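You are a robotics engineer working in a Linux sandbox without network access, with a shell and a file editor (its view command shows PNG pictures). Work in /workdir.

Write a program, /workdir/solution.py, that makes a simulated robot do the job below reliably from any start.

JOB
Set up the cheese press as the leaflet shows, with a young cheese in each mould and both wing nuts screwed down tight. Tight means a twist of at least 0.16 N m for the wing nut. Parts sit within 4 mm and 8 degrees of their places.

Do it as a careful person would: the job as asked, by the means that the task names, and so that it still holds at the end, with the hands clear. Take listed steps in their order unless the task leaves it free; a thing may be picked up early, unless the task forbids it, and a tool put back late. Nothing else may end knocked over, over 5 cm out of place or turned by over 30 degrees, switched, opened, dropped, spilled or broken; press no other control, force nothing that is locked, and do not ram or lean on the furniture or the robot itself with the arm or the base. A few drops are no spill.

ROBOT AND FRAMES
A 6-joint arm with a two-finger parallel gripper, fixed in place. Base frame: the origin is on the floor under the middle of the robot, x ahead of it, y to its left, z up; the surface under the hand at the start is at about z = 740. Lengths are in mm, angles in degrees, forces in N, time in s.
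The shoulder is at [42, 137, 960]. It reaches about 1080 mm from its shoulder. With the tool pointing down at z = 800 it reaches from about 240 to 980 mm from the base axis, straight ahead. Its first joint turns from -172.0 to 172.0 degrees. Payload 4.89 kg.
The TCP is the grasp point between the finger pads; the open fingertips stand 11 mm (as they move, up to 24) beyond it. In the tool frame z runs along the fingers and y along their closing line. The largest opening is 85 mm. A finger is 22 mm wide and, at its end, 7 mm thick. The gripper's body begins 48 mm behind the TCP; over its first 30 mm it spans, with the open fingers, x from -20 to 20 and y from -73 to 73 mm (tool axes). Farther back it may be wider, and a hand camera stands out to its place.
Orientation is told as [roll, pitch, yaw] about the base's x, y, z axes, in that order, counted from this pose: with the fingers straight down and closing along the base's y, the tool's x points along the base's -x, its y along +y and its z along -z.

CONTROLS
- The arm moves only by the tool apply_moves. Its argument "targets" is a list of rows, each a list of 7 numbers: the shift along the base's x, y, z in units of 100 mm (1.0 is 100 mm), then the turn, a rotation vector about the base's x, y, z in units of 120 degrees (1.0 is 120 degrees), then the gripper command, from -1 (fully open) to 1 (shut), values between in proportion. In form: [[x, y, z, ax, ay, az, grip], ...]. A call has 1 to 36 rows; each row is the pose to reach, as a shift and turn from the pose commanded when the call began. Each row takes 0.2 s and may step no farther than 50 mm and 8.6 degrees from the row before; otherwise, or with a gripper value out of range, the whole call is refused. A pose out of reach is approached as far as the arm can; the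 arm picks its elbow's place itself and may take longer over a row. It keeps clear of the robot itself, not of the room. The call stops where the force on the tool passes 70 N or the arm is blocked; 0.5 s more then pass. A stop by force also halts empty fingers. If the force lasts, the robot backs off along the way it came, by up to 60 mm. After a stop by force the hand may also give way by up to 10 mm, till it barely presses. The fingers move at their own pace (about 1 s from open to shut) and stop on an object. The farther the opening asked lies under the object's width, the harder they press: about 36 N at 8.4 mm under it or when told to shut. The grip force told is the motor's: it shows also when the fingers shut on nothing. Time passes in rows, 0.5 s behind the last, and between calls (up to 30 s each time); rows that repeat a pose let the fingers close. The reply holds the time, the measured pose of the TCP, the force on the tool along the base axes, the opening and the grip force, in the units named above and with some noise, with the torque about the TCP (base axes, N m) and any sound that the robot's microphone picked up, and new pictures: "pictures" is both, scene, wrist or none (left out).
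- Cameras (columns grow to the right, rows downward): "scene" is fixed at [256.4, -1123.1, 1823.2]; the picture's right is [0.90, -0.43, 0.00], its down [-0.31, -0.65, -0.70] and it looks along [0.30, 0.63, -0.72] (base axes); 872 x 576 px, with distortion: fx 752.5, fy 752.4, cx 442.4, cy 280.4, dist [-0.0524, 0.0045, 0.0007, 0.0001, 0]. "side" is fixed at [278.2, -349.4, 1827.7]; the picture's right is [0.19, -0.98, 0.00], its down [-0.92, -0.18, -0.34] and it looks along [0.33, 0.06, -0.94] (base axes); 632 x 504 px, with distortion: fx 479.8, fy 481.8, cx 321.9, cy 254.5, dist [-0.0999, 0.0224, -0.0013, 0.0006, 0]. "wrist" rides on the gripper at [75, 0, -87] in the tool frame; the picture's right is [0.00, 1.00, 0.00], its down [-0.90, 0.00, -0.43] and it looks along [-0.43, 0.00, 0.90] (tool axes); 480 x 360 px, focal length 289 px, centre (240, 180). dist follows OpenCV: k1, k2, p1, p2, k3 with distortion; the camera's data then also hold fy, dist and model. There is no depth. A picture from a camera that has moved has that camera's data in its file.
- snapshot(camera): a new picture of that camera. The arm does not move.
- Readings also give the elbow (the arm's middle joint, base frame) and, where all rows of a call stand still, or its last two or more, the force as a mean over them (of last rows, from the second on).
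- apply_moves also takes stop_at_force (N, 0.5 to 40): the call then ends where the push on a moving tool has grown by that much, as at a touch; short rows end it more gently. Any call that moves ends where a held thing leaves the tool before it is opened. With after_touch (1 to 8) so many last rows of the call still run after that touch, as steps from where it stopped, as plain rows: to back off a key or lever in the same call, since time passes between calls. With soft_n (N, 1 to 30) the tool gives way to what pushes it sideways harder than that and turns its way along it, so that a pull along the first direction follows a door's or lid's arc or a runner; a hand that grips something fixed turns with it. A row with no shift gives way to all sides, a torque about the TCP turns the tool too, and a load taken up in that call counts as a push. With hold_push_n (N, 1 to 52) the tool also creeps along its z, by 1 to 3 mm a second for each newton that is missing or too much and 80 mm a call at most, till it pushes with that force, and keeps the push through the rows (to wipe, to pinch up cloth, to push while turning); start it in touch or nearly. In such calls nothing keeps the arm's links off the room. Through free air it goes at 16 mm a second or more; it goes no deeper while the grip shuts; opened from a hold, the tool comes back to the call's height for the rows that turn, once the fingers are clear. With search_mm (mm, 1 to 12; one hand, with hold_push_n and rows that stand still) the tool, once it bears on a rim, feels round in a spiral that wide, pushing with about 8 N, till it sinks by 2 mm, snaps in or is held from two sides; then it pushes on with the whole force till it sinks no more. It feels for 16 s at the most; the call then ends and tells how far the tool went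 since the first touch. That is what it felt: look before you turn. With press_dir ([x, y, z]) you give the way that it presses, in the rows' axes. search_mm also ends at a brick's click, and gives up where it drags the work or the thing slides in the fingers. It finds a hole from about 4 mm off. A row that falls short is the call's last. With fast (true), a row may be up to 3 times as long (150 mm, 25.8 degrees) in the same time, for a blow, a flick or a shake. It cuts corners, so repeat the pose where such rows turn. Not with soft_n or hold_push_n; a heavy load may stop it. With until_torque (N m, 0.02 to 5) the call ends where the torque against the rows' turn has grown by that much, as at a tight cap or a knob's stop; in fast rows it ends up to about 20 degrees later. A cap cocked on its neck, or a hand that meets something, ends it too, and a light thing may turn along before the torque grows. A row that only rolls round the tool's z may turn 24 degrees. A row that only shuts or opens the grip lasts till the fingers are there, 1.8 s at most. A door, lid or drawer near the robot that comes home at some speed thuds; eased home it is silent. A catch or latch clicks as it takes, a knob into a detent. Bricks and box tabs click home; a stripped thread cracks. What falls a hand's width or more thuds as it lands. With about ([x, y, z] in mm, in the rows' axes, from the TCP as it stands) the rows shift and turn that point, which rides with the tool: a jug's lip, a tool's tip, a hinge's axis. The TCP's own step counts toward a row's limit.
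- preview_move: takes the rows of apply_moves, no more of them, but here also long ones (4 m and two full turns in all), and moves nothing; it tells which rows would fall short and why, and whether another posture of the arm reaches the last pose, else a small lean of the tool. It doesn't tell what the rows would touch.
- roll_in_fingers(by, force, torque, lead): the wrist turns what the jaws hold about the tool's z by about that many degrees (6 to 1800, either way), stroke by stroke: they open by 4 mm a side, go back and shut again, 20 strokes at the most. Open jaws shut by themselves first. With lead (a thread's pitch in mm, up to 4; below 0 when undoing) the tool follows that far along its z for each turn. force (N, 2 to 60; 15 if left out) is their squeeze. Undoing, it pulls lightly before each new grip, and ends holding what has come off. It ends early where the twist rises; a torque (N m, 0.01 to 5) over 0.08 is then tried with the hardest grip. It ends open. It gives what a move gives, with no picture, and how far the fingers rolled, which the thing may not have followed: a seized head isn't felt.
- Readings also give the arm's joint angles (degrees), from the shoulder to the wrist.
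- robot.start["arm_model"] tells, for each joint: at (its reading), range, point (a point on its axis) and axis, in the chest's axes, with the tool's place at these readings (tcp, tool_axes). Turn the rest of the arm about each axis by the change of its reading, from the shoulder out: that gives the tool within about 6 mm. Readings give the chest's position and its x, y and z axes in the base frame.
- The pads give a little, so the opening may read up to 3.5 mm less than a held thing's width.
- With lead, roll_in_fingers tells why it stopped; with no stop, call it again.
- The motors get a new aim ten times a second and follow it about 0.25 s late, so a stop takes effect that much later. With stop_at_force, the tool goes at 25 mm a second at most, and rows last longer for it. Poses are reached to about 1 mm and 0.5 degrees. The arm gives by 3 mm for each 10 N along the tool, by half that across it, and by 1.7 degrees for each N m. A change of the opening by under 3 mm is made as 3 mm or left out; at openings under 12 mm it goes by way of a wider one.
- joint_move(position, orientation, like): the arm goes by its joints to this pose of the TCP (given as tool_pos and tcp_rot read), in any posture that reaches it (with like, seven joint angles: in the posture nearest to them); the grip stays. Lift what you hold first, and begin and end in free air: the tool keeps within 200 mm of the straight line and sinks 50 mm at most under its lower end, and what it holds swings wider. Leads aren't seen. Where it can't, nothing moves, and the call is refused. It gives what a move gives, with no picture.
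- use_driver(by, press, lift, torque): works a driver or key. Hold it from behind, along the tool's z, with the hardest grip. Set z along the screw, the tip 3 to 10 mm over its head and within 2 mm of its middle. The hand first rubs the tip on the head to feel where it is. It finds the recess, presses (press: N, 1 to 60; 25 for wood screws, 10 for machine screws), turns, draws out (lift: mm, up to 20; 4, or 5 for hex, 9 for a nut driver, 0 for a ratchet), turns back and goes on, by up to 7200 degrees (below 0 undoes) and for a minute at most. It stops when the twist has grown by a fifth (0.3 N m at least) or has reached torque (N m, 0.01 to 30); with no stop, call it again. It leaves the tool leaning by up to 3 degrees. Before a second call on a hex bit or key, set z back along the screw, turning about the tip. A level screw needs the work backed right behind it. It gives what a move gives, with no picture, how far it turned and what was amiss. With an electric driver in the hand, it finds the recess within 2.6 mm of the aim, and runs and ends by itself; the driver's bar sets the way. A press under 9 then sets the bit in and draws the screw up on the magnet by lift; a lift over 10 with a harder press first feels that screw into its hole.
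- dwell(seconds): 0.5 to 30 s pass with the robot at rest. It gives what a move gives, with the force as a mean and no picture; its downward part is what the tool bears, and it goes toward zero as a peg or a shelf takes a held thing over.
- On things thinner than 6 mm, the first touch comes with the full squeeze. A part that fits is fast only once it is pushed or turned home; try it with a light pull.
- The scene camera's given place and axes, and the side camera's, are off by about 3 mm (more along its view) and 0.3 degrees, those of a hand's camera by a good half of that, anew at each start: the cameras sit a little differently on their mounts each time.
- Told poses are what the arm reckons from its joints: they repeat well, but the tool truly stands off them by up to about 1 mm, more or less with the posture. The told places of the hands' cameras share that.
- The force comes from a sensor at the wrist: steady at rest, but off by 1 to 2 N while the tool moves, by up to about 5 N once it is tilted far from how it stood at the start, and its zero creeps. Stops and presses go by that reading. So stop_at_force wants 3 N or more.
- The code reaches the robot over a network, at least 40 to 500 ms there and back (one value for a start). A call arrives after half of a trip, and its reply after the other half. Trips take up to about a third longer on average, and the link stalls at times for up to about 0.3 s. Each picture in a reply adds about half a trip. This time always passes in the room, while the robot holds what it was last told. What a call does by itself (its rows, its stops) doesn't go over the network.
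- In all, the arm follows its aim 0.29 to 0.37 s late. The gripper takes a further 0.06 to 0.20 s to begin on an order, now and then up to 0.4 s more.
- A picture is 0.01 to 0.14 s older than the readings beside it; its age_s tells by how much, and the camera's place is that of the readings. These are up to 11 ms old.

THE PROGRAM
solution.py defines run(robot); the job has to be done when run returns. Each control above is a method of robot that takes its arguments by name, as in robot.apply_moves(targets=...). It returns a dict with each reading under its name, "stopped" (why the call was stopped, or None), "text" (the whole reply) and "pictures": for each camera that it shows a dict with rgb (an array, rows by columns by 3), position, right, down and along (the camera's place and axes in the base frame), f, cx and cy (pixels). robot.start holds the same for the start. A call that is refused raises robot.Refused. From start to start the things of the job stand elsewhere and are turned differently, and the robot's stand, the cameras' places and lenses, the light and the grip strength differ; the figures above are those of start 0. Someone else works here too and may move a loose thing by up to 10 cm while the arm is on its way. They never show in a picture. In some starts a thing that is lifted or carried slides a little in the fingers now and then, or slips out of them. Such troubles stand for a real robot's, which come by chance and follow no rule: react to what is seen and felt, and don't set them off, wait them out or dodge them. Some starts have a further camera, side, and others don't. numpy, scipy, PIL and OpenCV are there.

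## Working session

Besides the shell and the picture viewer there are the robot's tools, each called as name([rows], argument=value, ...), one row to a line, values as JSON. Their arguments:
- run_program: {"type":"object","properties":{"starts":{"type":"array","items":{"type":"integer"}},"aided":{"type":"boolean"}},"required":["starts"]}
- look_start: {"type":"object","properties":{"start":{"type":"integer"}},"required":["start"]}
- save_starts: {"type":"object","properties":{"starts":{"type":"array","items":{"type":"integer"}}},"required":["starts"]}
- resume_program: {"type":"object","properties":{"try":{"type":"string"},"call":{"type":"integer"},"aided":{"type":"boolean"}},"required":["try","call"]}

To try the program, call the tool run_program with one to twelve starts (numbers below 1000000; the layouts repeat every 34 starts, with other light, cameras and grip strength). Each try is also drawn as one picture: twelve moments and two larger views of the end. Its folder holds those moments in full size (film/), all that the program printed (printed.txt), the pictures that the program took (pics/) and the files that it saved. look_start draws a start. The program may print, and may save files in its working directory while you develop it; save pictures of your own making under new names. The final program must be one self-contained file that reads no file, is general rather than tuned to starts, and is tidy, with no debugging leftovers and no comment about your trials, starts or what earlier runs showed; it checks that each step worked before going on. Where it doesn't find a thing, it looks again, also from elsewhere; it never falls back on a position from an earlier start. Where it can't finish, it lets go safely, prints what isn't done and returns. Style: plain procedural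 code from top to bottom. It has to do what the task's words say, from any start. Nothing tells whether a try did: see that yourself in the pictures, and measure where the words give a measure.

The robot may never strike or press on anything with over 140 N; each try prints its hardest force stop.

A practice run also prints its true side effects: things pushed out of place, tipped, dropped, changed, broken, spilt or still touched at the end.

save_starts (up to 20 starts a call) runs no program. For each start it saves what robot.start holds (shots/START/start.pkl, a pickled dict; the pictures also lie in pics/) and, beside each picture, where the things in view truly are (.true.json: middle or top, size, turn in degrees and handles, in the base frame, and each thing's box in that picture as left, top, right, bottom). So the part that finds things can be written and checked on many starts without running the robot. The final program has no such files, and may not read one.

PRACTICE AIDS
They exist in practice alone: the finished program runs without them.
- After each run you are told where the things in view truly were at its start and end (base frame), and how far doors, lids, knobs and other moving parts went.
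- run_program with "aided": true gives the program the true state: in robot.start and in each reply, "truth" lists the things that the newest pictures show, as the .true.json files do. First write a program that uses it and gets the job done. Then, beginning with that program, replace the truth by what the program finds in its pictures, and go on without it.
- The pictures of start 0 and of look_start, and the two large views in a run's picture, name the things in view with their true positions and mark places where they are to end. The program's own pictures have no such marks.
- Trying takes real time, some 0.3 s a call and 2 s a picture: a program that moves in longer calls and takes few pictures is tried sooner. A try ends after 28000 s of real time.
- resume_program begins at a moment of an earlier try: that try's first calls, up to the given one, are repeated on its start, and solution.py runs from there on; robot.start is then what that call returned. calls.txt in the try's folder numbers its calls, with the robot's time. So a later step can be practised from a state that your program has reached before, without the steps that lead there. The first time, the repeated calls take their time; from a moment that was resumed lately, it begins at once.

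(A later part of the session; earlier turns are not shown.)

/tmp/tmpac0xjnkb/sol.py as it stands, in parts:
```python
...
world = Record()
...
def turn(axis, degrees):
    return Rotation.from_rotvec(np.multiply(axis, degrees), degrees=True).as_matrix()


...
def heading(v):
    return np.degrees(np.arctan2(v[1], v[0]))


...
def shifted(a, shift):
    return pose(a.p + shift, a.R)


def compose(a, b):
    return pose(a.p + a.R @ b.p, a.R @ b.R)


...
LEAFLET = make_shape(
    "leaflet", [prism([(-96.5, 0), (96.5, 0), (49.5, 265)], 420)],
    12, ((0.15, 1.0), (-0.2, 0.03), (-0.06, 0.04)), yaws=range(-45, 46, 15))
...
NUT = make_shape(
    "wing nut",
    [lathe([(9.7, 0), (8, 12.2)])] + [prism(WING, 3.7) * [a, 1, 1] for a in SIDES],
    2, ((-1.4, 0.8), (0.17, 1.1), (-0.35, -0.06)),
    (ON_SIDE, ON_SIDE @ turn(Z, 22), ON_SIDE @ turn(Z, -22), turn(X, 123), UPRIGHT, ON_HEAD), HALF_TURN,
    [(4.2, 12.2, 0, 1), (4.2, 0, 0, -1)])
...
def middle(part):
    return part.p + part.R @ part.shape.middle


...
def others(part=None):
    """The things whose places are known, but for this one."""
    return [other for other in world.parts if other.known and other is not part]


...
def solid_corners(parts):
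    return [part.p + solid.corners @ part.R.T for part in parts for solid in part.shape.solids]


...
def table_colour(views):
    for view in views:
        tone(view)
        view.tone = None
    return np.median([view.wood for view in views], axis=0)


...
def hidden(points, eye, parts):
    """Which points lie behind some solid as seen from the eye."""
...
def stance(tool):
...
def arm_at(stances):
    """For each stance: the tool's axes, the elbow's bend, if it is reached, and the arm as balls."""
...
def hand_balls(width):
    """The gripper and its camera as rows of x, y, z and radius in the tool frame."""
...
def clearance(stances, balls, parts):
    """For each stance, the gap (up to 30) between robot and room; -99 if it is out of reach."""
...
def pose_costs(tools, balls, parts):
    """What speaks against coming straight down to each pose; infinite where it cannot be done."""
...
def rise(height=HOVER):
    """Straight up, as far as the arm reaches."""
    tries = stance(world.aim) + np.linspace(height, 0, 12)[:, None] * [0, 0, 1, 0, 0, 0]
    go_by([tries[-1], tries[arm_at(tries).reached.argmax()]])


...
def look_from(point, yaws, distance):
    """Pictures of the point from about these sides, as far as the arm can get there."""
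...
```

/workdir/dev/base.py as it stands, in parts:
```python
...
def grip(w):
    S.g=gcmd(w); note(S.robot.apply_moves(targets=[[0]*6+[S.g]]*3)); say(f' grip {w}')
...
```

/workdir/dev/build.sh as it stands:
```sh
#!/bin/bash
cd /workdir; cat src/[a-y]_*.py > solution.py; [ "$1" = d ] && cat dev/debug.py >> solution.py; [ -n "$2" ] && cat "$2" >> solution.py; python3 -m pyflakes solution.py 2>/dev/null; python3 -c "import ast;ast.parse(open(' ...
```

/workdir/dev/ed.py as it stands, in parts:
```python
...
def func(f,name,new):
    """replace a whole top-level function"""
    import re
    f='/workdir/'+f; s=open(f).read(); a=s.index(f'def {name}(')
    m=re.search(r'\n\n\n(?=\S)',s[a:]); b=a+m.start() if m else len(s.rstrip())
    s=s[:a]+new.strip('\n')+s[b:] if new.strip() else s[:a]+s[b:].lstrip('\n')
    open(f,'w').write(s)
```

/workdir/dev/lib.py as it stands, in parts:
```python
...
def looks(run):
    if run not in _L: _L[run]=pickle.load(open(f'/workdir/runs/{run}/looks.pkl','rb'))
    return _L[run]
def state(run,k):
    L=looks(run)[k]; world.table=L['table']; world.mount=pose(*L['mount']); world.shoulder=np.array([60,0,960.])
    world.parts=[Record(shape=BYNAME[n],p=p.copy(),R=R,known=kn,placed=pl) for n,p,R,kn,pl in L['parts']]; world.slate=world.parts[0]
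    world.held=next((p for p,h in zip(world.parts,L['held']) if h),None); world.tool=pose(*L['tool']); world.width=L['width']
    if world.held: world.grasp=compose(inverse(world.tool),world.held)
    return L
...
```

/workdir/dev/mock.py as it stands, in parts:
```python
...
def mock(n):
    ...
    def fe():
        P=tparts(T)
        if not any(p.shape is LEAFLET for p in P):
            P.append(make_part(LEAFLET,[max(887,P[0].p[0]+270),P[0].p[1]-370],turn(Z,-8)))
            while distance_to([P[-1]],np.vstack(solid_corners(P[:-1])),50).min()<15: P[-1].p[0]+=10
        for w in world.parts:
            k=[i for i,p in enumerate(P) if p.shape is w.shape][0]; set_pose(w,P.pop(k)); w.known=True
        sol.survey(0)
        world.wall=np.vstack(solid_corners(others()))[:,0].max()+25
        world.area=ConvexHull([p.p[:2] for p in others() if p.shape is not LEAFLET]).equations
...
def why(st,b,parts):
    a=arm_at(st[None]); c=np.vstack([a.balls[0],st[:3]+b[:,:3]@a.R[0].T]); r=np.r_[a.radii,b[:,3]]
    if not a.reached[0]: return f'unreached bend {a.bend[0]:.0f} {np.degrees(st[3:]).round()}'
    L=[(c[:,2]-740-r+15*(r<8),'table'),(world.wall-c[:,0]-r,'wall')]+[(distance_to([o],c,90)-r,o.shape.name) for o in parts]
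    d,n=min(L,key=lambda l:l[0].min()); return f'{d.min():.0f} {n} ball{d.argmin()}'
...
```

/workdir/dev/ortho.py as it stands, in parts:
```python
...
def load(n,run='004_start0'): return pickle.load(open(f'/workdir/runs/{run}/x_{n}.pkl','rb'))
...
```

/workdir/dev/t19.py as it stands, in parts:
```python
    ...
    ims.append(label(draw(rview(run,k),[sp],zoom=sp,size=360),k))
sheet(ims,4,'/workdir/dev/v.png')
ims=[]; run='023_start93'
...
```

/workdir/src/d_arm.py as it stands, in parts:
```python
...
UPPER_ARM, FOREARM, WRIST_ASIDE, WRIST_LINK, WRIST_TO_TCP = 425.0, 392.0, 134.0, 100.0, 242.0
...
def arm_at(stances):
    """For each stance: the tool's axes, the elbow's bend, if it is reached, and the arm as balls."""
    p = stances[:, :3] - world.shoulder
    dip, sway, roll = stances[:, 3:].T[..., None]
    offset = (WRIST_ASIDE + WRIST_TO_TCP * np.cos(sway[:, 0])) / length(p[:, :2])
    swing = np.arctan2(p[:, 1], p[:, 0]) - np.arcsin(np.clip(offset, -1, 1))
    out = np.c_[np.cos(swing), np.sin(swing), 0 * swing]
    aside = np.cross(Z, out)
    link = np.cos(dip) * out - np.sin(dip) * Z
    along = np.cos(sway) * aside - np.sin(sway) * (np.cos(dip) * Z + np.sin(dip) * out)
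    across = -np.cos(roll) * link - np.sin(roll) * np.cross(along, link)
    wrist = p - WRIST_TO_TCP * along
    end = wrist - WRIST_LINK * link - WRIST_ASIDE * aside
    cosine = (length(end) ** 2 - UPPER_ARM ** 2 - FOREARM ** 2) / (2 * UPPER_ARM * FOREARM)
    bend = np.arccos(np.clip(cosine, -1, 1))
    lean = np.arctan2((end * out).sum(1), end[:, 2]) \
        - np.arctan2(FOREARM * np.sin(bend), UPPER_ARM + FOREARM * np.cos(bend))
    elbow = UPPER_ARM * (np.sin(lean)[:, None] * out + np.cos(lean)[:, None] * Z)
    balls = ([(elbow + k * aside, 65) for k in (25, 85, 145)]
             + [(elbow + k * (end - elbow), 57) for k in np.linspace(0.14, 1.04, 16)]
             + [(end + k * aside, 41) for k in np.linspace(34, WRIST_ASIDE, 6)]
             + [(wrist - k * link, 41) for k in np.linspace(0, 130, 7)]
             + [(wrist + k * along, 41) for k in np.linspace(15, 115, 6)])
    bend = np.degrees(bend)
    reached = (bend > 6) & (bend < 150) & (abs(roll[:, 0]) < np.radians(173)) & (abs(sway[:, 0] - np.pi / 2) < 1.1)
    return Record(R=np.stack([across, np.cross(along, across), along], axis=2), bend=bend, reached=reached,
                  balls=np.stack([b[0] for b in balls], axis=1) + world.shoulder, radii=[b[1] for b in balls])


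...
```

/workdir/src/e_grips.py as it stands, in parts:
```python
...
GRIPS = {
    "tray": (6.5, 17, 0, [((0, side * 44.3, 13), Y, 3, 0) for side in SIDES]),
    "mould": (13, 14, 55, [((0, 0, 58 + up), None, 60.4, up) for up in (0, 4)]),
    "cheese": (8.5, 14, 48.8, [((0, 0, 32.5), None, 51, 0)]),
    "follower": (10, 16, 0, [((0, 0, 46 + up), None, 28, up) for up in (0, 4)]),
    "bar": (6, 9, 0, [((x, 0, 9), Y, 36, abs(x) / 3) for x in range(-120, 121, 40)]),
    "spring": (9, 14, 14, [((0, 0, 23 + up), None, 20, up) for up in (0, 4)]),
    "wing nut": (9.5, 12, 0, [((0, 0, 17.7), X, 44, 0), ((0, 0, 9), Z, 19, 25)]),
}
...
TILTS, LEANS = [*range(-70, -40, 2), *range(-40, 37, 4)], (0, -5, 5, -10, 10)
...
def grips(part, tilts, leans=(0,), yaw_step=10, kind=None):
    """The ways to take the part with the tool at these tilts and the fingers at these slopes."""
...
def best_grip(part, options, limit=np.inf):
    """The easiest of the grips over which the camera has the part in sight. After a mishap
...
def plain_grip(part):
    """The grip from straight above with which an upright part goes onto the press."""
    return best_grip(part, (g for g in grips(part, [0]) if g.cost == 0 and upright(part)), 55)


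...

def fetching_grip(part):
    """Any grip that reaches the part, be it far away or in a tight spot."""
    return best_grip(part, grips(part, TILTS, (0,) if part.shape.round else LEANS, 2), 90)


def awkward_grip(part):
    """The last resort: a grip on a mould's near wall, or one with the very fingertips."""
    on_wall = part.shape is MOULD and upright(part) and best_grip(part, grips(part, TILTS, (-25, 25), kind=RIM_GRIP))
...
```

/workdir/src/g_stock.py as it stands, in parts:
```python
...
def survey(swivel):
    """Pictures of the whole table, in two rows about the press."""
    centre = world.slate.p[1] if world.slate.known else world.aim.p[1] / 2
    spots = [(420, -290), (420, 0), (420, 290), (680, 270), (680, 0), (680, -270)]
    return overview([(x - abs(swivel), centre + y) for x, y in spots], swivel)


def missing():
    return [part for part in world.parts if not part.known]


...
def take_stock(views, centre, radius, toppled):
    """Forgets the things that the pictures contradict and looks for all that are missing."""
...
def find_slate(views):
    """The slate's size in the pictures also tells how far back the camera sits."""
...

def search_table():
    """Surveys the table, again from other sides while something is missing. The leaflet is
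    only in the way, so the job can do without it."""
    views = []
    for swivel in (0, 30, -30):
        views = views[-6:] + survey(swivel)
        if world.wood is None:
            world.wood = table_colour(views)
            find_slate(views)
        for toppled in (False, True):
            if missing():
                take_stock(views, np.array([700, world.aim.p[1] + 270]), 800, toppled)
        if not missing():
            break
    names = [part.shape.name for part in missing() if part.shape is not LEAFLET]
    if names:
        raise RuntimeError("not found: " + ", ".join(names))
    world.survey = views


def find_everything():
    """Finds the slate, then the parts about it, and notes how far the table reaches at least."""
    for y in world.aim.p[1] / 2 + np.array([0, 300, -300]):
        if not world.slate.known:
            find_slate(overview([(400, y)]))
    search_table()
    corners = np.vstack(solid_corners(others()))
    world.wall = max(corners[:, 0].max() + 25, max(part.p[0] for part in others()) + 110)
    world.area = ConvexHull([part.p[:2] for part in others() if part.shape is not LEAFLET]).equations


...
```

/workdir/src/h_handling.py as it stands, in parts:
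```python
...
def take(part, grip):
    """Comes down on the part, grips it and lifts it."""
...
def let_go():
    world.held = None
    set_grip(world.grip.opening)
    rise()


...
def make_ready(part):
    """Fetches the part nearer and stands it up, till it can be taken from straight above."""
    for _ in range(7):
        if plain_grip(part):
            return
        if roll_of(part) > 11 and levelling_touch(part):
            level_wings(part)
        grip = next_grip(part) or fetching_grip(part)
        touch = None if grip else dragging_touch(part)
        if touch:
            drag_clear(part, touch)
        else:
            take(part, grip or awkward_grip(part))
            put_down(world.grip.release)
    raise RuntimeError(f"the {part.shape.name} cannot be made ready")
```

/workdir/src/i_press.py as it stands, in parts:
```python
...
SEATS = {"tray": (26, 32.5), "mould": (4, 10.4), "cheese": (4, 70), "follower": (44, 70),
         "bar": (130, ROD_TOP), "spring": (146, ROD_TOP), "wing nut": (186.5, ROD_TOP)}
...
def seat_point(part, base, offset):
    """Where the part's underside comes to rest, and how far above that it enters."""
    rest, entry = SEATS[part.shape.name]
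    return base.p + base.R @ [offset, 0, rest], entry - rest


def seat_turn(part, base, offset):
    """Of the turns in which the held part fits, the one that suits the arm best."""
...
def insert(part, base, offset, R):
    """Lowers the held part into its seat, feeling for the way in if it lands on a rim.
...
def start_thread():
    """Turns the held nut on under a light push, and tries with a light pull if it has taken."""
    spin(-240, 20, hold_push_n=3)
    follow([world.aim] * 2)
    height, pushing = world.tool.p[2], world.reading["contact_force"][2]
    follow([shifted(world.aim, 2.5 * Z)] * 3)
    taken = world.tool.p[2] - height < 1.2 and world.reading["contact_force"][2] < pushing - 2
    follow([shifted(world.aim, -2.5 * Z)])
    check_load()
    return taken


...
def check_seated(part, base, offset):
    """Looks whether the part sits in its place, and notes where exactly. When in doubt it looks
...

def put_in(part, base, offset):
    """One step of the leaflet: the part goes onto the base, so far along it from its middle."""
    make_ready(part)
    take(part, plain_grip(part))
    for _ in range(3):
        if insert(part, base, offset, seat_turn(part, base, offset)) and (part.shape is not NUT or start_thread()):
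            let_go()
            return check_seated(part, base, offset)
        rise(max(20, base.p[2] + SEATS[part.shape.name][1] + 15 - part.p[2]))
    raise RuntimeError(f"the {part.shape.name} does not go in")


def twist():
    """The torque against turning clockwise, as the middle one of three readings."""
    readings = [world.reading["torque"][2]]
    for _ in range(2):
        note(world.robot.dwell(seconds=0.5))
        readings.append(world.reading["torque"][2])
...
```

```bash
cd /workdir && rm -rf src_024 && cp -r src src_024 && cat > dev/e8.py <<'E'
import sys; sys.path.insert(0,'/workdir/dev'); from ed import *
sub('src/d_arm.py','''             + [(end + k * aside, 41) for k in np.linspace(34, WRIST_ASIDE, 6)]
             + [(wrist - k * link, 41) for k in np.linspace(0, 130, 7)]
             + [(wrist + k * along, 41) for k in np.linspace(15, 115, 6)])''',
'''             + [(end + k * aside, 45) for k in np.linspace(34, WRIST_ASIDE + 12, 6)]
             + [(wrist - k * link, 45) for k in np.linspace(-12, 130, 7)]
             + [(wrist + k * along, 45) for k in (-28, -5, 18, 41, 64)]
             + [(wrist + k * along, 41) for k in (80, 98, 115)])''')
func('src/e_grips.py','fetching_grip','''def fetching_grip(part):
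    """Any grip that reaches the part, be it far away or in a spot so tight that the fingers barely open."""
    depth, extra, shut, holds = GRIPS[part.shape.name]
    leans = (0,) if part.shape.round else LEANS
    return (best_grip(part, grips(part, TILTS, leans, 2), 90)
            or best_grip(part, grips(part, TILTS, leans, 2, (depth, extra / 2, shut, holds)), 90))
''')
sub('src/i_press.py',"world.tool.p[2] - height < 1.2","world.tool.p[2] - height < 1")
func('src/i_press.py','put_in','''def put_in(part, base, offset):
    """One step of the leaflet: the part goes onto the base, so far along it from its middle.
    A part that is nowhere on the table may have fallen into its seat. A nut that does not
    take the thread sits askew in the fingers, so it is not tried again with the same grip."""
    if not part.known:
        point, entry = seat_point(part, base, offset)
        look_from(point + entry * Z, [heading(point - world.shoulder)], 200)
        return check_seated(part, base, offset)
    make_ready(part)
    take(part, plain_grip(part))
    for _ in range(1 if part.shape is NUT else 3):
        if insert(part, base, offset, seat_turn(part, base, offset)) and (part.shape is not NUT or start_thread()):
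            let_go()
            return check_seated(part, base, offset)
        rise(max(20, base.p[2] + SEATS[part.shape.name][1] + 15 - part.p[2]))
    raise RuntimeError(f"the {part.shape.name} does not go in")
''')
func('src/g_stock.py','search_table','''def search_table():
    """Surveys the table, again from other sides while something is missing."""
    world.survey = []
    for swivel in (0, 30, -30):
        world.survey = world.survey[-6:] + survey(swivel)
        if world.wood is None:
            world.wood = table_colour(world.survey)
            find_slate(world.survey)
        for toppled in (False, True):
            if missing():
                take_stock(world.survey, np.array([700, world.aim.p[1] + 270]), 800, toppled)
        if not missing():
            break


def require(*parts):
    names = [part.shape.name for part in parts if not part.known]
    if names:
        raise RuntimeError("not found: " + ", ".join(names))
''')
sub('src/g_stock.py','''    """Finds the slate, then the parts about it, and notes how far the table reaches at least."""''',
'''    """Finds the slate, then the parts about it, and notes how far the table reaches at least.
    The leaflet is only in the way, so the job can do without it."""''')
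sub('src/g_stock.py','''    search_table()
    corners''','''    search_table()
    require(*(part for part in world.parts if part.shape is not LEAFLET))
    corners''')
sub('src/h_handling.py','''    for _ in range(7):
        if plain_grip(part):''','''    require(part)
    for _ in range(7):
        if plain_grip(part):''')
E
python3 dev/e8.py && grep -n "world.slate.known\|require" src/*.py
```

```text
src/g_stock.py:16:    centre = world.slate.p[1] if world.slate.known else world.aim.p[1] / 2
src/g_stock.py:51:    for found in () if world.slate.known else detect(SLATE, views, views[0].tool.p + 300 * X, 900, [UPRIGHT]):
src/g_stock.py:53:        world.slate.known = True
src/g_stock.py:54:    if world.slate.known:
src/g_stock.py:73:def require(*parts):
src/g_stock.py:83:        if not world.slate.known:
src/g_stock.py:86:    require(*(part for part in world.parts if part.shape is not LEAFLET))
src/h_handling.py:151:    require(part)
```

```bash
cd /workdir && cat > dev/e8.py <<'E'
import sys; sys.path.insert(0,'/workdir/dev'); from ed import *
sub('src/j_run.py','''            search_table()
    if world.held:''','''            search_table()
        require(world.slate)
    if world.held:''')
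sub('dev/mock.py','''        if not any(p.shape is LEAFLET for p in P):''','''        LF=pickle.load(open('/workdir/dev/leaflets.pkl','rb'))
        if n%34 in LF:
            P=[p for p in P if p.shape is not LEAFLET]+[Record(shape=LEAFLET,p=np.array([*LF[n%34][0][:2],740.]),R=LF[n%34][1],known=True,placed=False)]
        if not any(p.shape is LEAFLET for p in P):''')
sub('dev/mock.py',"world.wall=np.vstack(solid_corners(others()))[:,0].max()+25","world.wall=max(np.vstack(solid_corners(others()))[:,0].max()+25,max(p.p[0] for p in others())+110)")
E
python3 dev/e8.py; cd dev; cat > t27.py <<'E'
from lib import *
LF={}
for d in sorted(glob.glob('/workdir/runs/0[12]*_start*')):
    if int(d.split('/')[-1][:3])<19 or not os.path.exists(d+'/looks.pkl'): continue
    n=int(d.split('start')[-1]); L=pickle.load(open(d+'/looks.pkl','rb'))
    if len(L)<18: continue
    p=L[17]['parts'][1]
    if p[3]: LF.setdefault(n%34,[]).append((p[1],p[2]))
    else: print('no leaflet',d)
for k in sorted(LF): print(k,[(p[:2].round().tolist(),round(heading(R[:,0]))) for p,R in LF[k]])
pickle.dump({k:v[-1] for k,v in LF.items()},open('leaflets.pkl','wb'))
E
python3 t27.py; cd ..; dev/build.sh d; cd dev; export OMP_NUM_THREADS=1; (python3 mock.py $(seq 0 16) > m1.txt 2>&1 & python3 mock.py $(seq 17 33) > m2.txt 2>&1; wait); cut -c1-260 m1.txt m2.txt | sed -E 's/ sim .* cpu [0-9]+//; s/ nut:(0L0>32|30L0>0)\/w44\/c1[29]\/g1[0-9]//g'
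```

```text
no leaflet /workdir/runs/022_start74
no leaflet /workdir/runs/024_start150
0 [([921.0, -528.0], -1)]
1 [([1062.0, -36.0], 3)]
2 [([947.0, -61.0], 5)]
3 [([1004.0, -12.0], -2)]
4 [([932.0, -76.0], 1)]
5 [([925.0, -51.0], -11)]
6 [([996.0, -10.0], -5)]
7 [([934.0, -164.0], -2)]
8 [([1017.0, -77.0], 3)]
9 [([983.0, -63.0], -1), ([982.0, -63.0], -1)]
10 [([955.0, 4.0], 3)]
11 [([998.0, -76.0], -3)]
12 [([891.0, -76.0], -4)]
13 [([1049.0, 52.0], 1), ([1048.0, 49.0], 1)]
15 [([990.0, 20.0], 2)]
16 [([1017.0, -90.0], 6)]
17 [([1043.0, -104.0], 4)]
18 [([989.0, 83.0], -1), ([989.0, 82.0], -1), ([989.0, 82.0], -1), ([988.0, 82.0], -1)]
19 [([969.0, 195.0], -1)]
20 [([889.0, -14.0], -1)]
21 [([1055.0, -134.0], 1)]
22 [([1097.0, 71.0], 5), ([1098.0, 68.0], 5)]
23 [([915.0, -51.0], -1), ([915.0, -50.0], -1)]
24 [([926.0, -43.0], 5)]
25 [([1059.0, -1.0], 4), ([1056.0, -6.0], 1), ([1057.0, -5.0], 1)]
26 [([850.0, -26.0], -4)]
27 [([929.0, -143.0], 1), ([929.0, -143.0], 1)]
28 [([906.0, -41.0], -2)]
29 [([995.0, -134.0], -2), ([997.0, -129.0], -2)]
30 [([1073.0, -26.0], 0), ([1068.0, -29.0], -1)]
31 [([997.0, 31.0], -2)]
32 [([890.0, -18.0], 5)]
1608 solution.py
0   nut:12L0>90/w44/c5/g13  nut:30L0>0/w44/c12/g9
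1 ower:-54L0>0/w28/c26/g10  
2 eese:-16L0>0/w51/c6/g26  
3 ould:-28L0>0/w60/c11/g12  
4 ower:20L0>0/w28/c8/g30  
5   nut:-30L0>24/w44/c26/g18
6 ring:-16L0>0/w20/c6/g28   bar:0L0>0/w36/c0/g4
7  nut:0L0>32/w44/c19/g9  ring:0L0>0/w20/c0/g4
8  nut:4L5>90/w44/c17/g17   nut:24L0>90/w44/c10/g12  nut:30L0>0/w44/c12/g9
9 eese:32L0>0/w51/c13/g20 ring:12L0>0/w20/c5/g28  
10 ould:-12L0>0/w60/c5/g30  
11 ould:-60L0>0/w60/c24/g9  nut:35L0>0/w44/c14/g14  ring:20L0>0/w20/c8/g20
12   bar:0L0>0/w36/c0/g3
13 bar:-16L0>0/w36/c6/g17 ower:36L0>0/w28/c14/g14 ring:-52L0>0/w20/c21/g3  nut:20L0>90/w19/c33/g9  nut:30L0>0/w44/c12/g4 
14  
15 ower:-24L0>0/w28/c10/g30  
16 ould:20L0>0/w60/c8/g30   bar:0L0>0/w36/c0/g3
17 bar:-16L5>0/w36/c61/g14  
18 ould:-16L0>0/w60/c6/g30 ower:-58L0>0/w28/c23/g5 DRAG wing nut [-25.  -3.   0.] c40  nut:-8L10>90/w19/c58/g11   bar:0L0>0/w36/c0/g4
19 eese:36L0>0/w51/c14/g17    nut:-16L0>0/w44/c6/g7
20 ower:-28L0>0/w28/c11/g14  
21 ower:-20L0>0/w28/c8/g21  nut:-28L5>90/w44/c26/g8  nut:-30L0>24/w44/c26/g15 
22 bar:-20L0>0/w36/c8/g13 ower:-60L10>0/w28/c58/g1 [10s] ring:28L0>0/w20/c11/g27   nut:30L0>0/w44/c12/g8
23 eese:-16L0>0/w51/c6/g30  
24  
25 ould:-24L0>0/w60/c10/g28 ring:-8L0>0/w20/c3/g16  ring:-16L0>0/w20/c6/g14 
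26 eese:-12L0>0/w51/c5/g25  
27 ower:32L0>0/w28/c13/g30   nut:-12L5>90/w44/c20/g17 
28 bar:-24L0>0/w36/c10/g14 ower:-12L0>0/w28/c5/g30  
29 DRAG bar [-23. -10.   0.] c19 bar:0L5>0/w36/c15/g16 eese:16L0>0/w51/c6/g30  
30 ould:-24L25>0/w4/c85/g13 ower:20L0>0/w28/c8/g23  nut:-20L0>90/w44/c8/g4  
31 ower:-58L0>0/w28/c23/g10  nut:-28L0>90/w44/c11/g5  
32  
33  nut:15L0>24/w44/c20/g13 
```

```bash
cd /workdir/dev && cat > t25.py <<'E'
from lib import *
import mock
run='024_start52'
for k in (28,):
  L=state(run,k)
  world.shoulder=np.array([60.2,0,959.9])
  world.wall=1112; world.aim=world.tool; world.mishaps=0; world.chance=np.random.default_rng(0)
  nut=world.parts[-1]
  for kind in ((9.5,6,0,GRIPS['wing nut'][3]),):
    G=list(grips(nut,TILTS,LEANS,2,kind))
    c=np.array([g.cost+pose_costs([g.tool],hand_balls(g.opening),others(nut))[0] for g in G])
    for i in np.argsort(c)[:5]:
      g=G[i]; eye=compose(g.tool,world.mount).p+65*Z
      print(g.tilt,round(g.cost),round(c[i]),g.width,[mock.why(stance(shifted(g.tool,h*Z)),hand_balls(g.opening),others(nut)) for h in (0,32,65)],arm_at(stance(shifted(g.tool,65*Z))[None]).bend,hidden(np.vstack(solid_corners([nut])),eye,others(nut)).mean())
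  print(fetching_grip(nut))
E
python3 t25.py; grep -h '^18 ' m2.txt
```

```text
18 sim 548s calls 221 pics 95 cpu 15 ould:-16L0>0/w60/c6/g30 ower:-58L0>0/w28/c23/g5 DRAG wing nut [-25.  -3.   0.] c40  nut:-8L10>90/w19/c58/g11  nut:0L0>32/w44/c19/g11  nut:30L0>0/w44/c12/g10 bar:0L0>0/w36/c0/g4Traceback (most recent call last):
  File "/workdir/dev/t25.py", line 14, in <module>
    print(g.tilt,round(g.cost),round(c[i]),g.width,[mock.why(stance(shifted(g.tool,h*Z)),hand_balls(g.opening),others(nut)) for h in (0,32,65)],arm_at(stance(shifted(g.tool,65*Z))[None]).bend,hidden(np.vstack(solid_corners([nut])),eye,others(nut)).mean())
                               ~~~~~^^^^^^
OverflowError: cannot convert float infinity to integer
```

```bash
cd /workdir/dev && cat > t25.py <<'E'
from lib import *
import mock
run='024_start52'
for k in (28,):
  L=state(run,k)
  world.shoulder=np.array([60.2,0,959.9])
  world.wall=1112; world.aim=world.tool; world.mishaps=0; world.chance=np.random.default_rng(0)
  nut=world.parts[-1]
  for kind in ((9.5,6,0,GRIPS['wing nut'][3]),):
    G=list(grips(nut,TILTS,(0,5,-5,10,-10,15,-15,20,-20),2,kind))
    R=[]
    for g in G:
      gaps=[clearance(stance(shifted(g.tool,h*Z))[None],hand_balls(g.opening),others(nut))[0] for h in (0,32,65)]
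      R.append((min(gaps),g,gaps))
    R.sort(key=lambda r:-r[0])
    for m,g,gaps in R[:10]:
      print(g.tilt,round(g.cost),g.width,np.round(gaps,1),[mock.why(stance(shifted(g.tool,h*Z)),hand_balls(g.opening),others(nut)) for h in (0,65)],arm_at(stance(shifted(g.tool,65*Z))[None]).bend)
print(len(arm_at(stance(g.tool)[None]).radii), hand_balls(50)[98-40+1-3:98-40+1+3])
E
python3 t25.py
```

```text
8 73 19 [13.6 17.5 22.8] ['14 leaflet ball44', '23 leaflet ball46'] [16.99]
4 72 19 [ 7.  10.8 19.8] ['7 leaflet ball44', '20 leaflet ball46'] [19.97]
0 70 19 [ 0.5  4.3 16.4] ['0 leaflet ball44', '16 leaflet ball40'] [22.25]
16 21 44 [-0.5 -0.5  3.7] ['-0 leaflet ball100', '4 leaflet ball99'] [13.08]
20 23 44 [-2.1 -1.7  2.5] ['-2 leaflet ball100', '2 leaflet ball99'] [25.87]
-8 73 19 [-2.5 12.9 28.8] ['-3 leaflet ball42', '25 slate ball0'] [16.99]
24 25 44 [-3.7  1.3  3.7] ['-4 leaflet ball100', '4 leaflet ball99'] [33.79]
28 26 44 [-5.3  0.1  6.4] ['-5 leaflet ball100', '6 leaflet ball99'] [39.79]
-4 72 19 [-5.8 -2.  13.6] ['-6 leaflet ball44', '14 leaflet ball46'] [23.89]
-4 72 19 [-7.9  7.6 21.9] ['-8 leaflet ball42', '22 leaflet ball40'] [19.97]
40 [[ -5.   -49.   -31.73  10.  ]
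 [  5.   -35.   -31.73  10.  ]
 [  5.   -49.   -31.73  10.  ]
 [  0.   -48.5  -58.    17.  ]
 [  0.   -50.   -80.    20.  ]
 [  0.   -22.   -66.    21.  ]]
```

```bash
cd /workdir && cat > dev/e8.py <<'E'
import sys; sys.path.insert(0,'/workdir/dev'); from ed import *
sub('src/e_grips.py','''    "wing nut": (9.5, 12, 0, [((0, 0, 17.7), X, 44, 0), ((0, 0, 9), Z, 19, 25)]),''',
'''    "wing nut": (9.5, 12, 0, [((0, 0, 17.7), turn(Y, skew) @ X, 44, 1.5 * abs(skew)) for skew in (0, -15, 15)]
                 + [((0, 0, 9), Z, 19, 25)]),''')
func('src/e_grips.py','fetching_grip','''def fetching_grip(part):
    """Any grip that reaches the part, be it far away or in a tight spot."""
    return best_grip(part, grips(part, TILTS, (0,) if part.shape.round else LEANS, 2), 90)
''')
E
python3 dev/e8.py; cd dev;  export OMP_NUM_THREADS=1; (python3 mock.py 18 13 8 0 21 > m1.txt 2>&1 & python3 mock.py 27 30 31 33 19 > m2.txt 2>&1; wait); cut -c1-260 m1.txt m2.txt | sed -E 's/ sim .* cpu [0-9]+//; s/ nut:(0L0>32|30L0>0)\/w44\/c1[29]\/g1[0-9]//g'
```

```text
18 ould:-16L0>0/w60/c6/g30 ower:-58L0>0/w28/c23/g5  nut:-24L5>90/w44/c47/g4   bar:0L0>0/w36/c0/g4
13 bar:-16L0>0/w36/c6/g17 ower:36L0>0/w28/c14/g14 ring:-52L0>0/w20/c21/g3  nut:20L0>90/w19/c33/g9  nut:30L0>0/w44/c12/g4 
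8  nut:4L5>90/w44/c17/g17   nut:24L0>90/w44/c10/g12  nut:30L0>0/w44/c12/g9
0   nut:12L0>90/w44/c5/g13  nut:30L0>0/w44/c12/g9
21 ower:-20L0>0/w28/c8/g21  nut:-28L5>90/w44/c26/g8  nut:-30L0>24/w44/c26/g15 
27 ower:32L0>0/w28/c13/g30   nut:-12L5>90/w44/c20/g17 
30 ould:-24L25>0/w4/c85/g13 ower:20L0>0/w28/c8/g23  nut:-20L0>90/w44/c8/g4  
31 ower:-58L0>0/w28/c23/g10  nut:-28L0>90/w44/c11/g5  
33  nut:15L0>24/w44/c20/g13 
19 eese:36L0>0/w51/c14/g17    nut:-16L0>0/w44/c6/g7
```

```bash
cd /workdir && dev/build.sh d
```

```text
1606 solution.py
```

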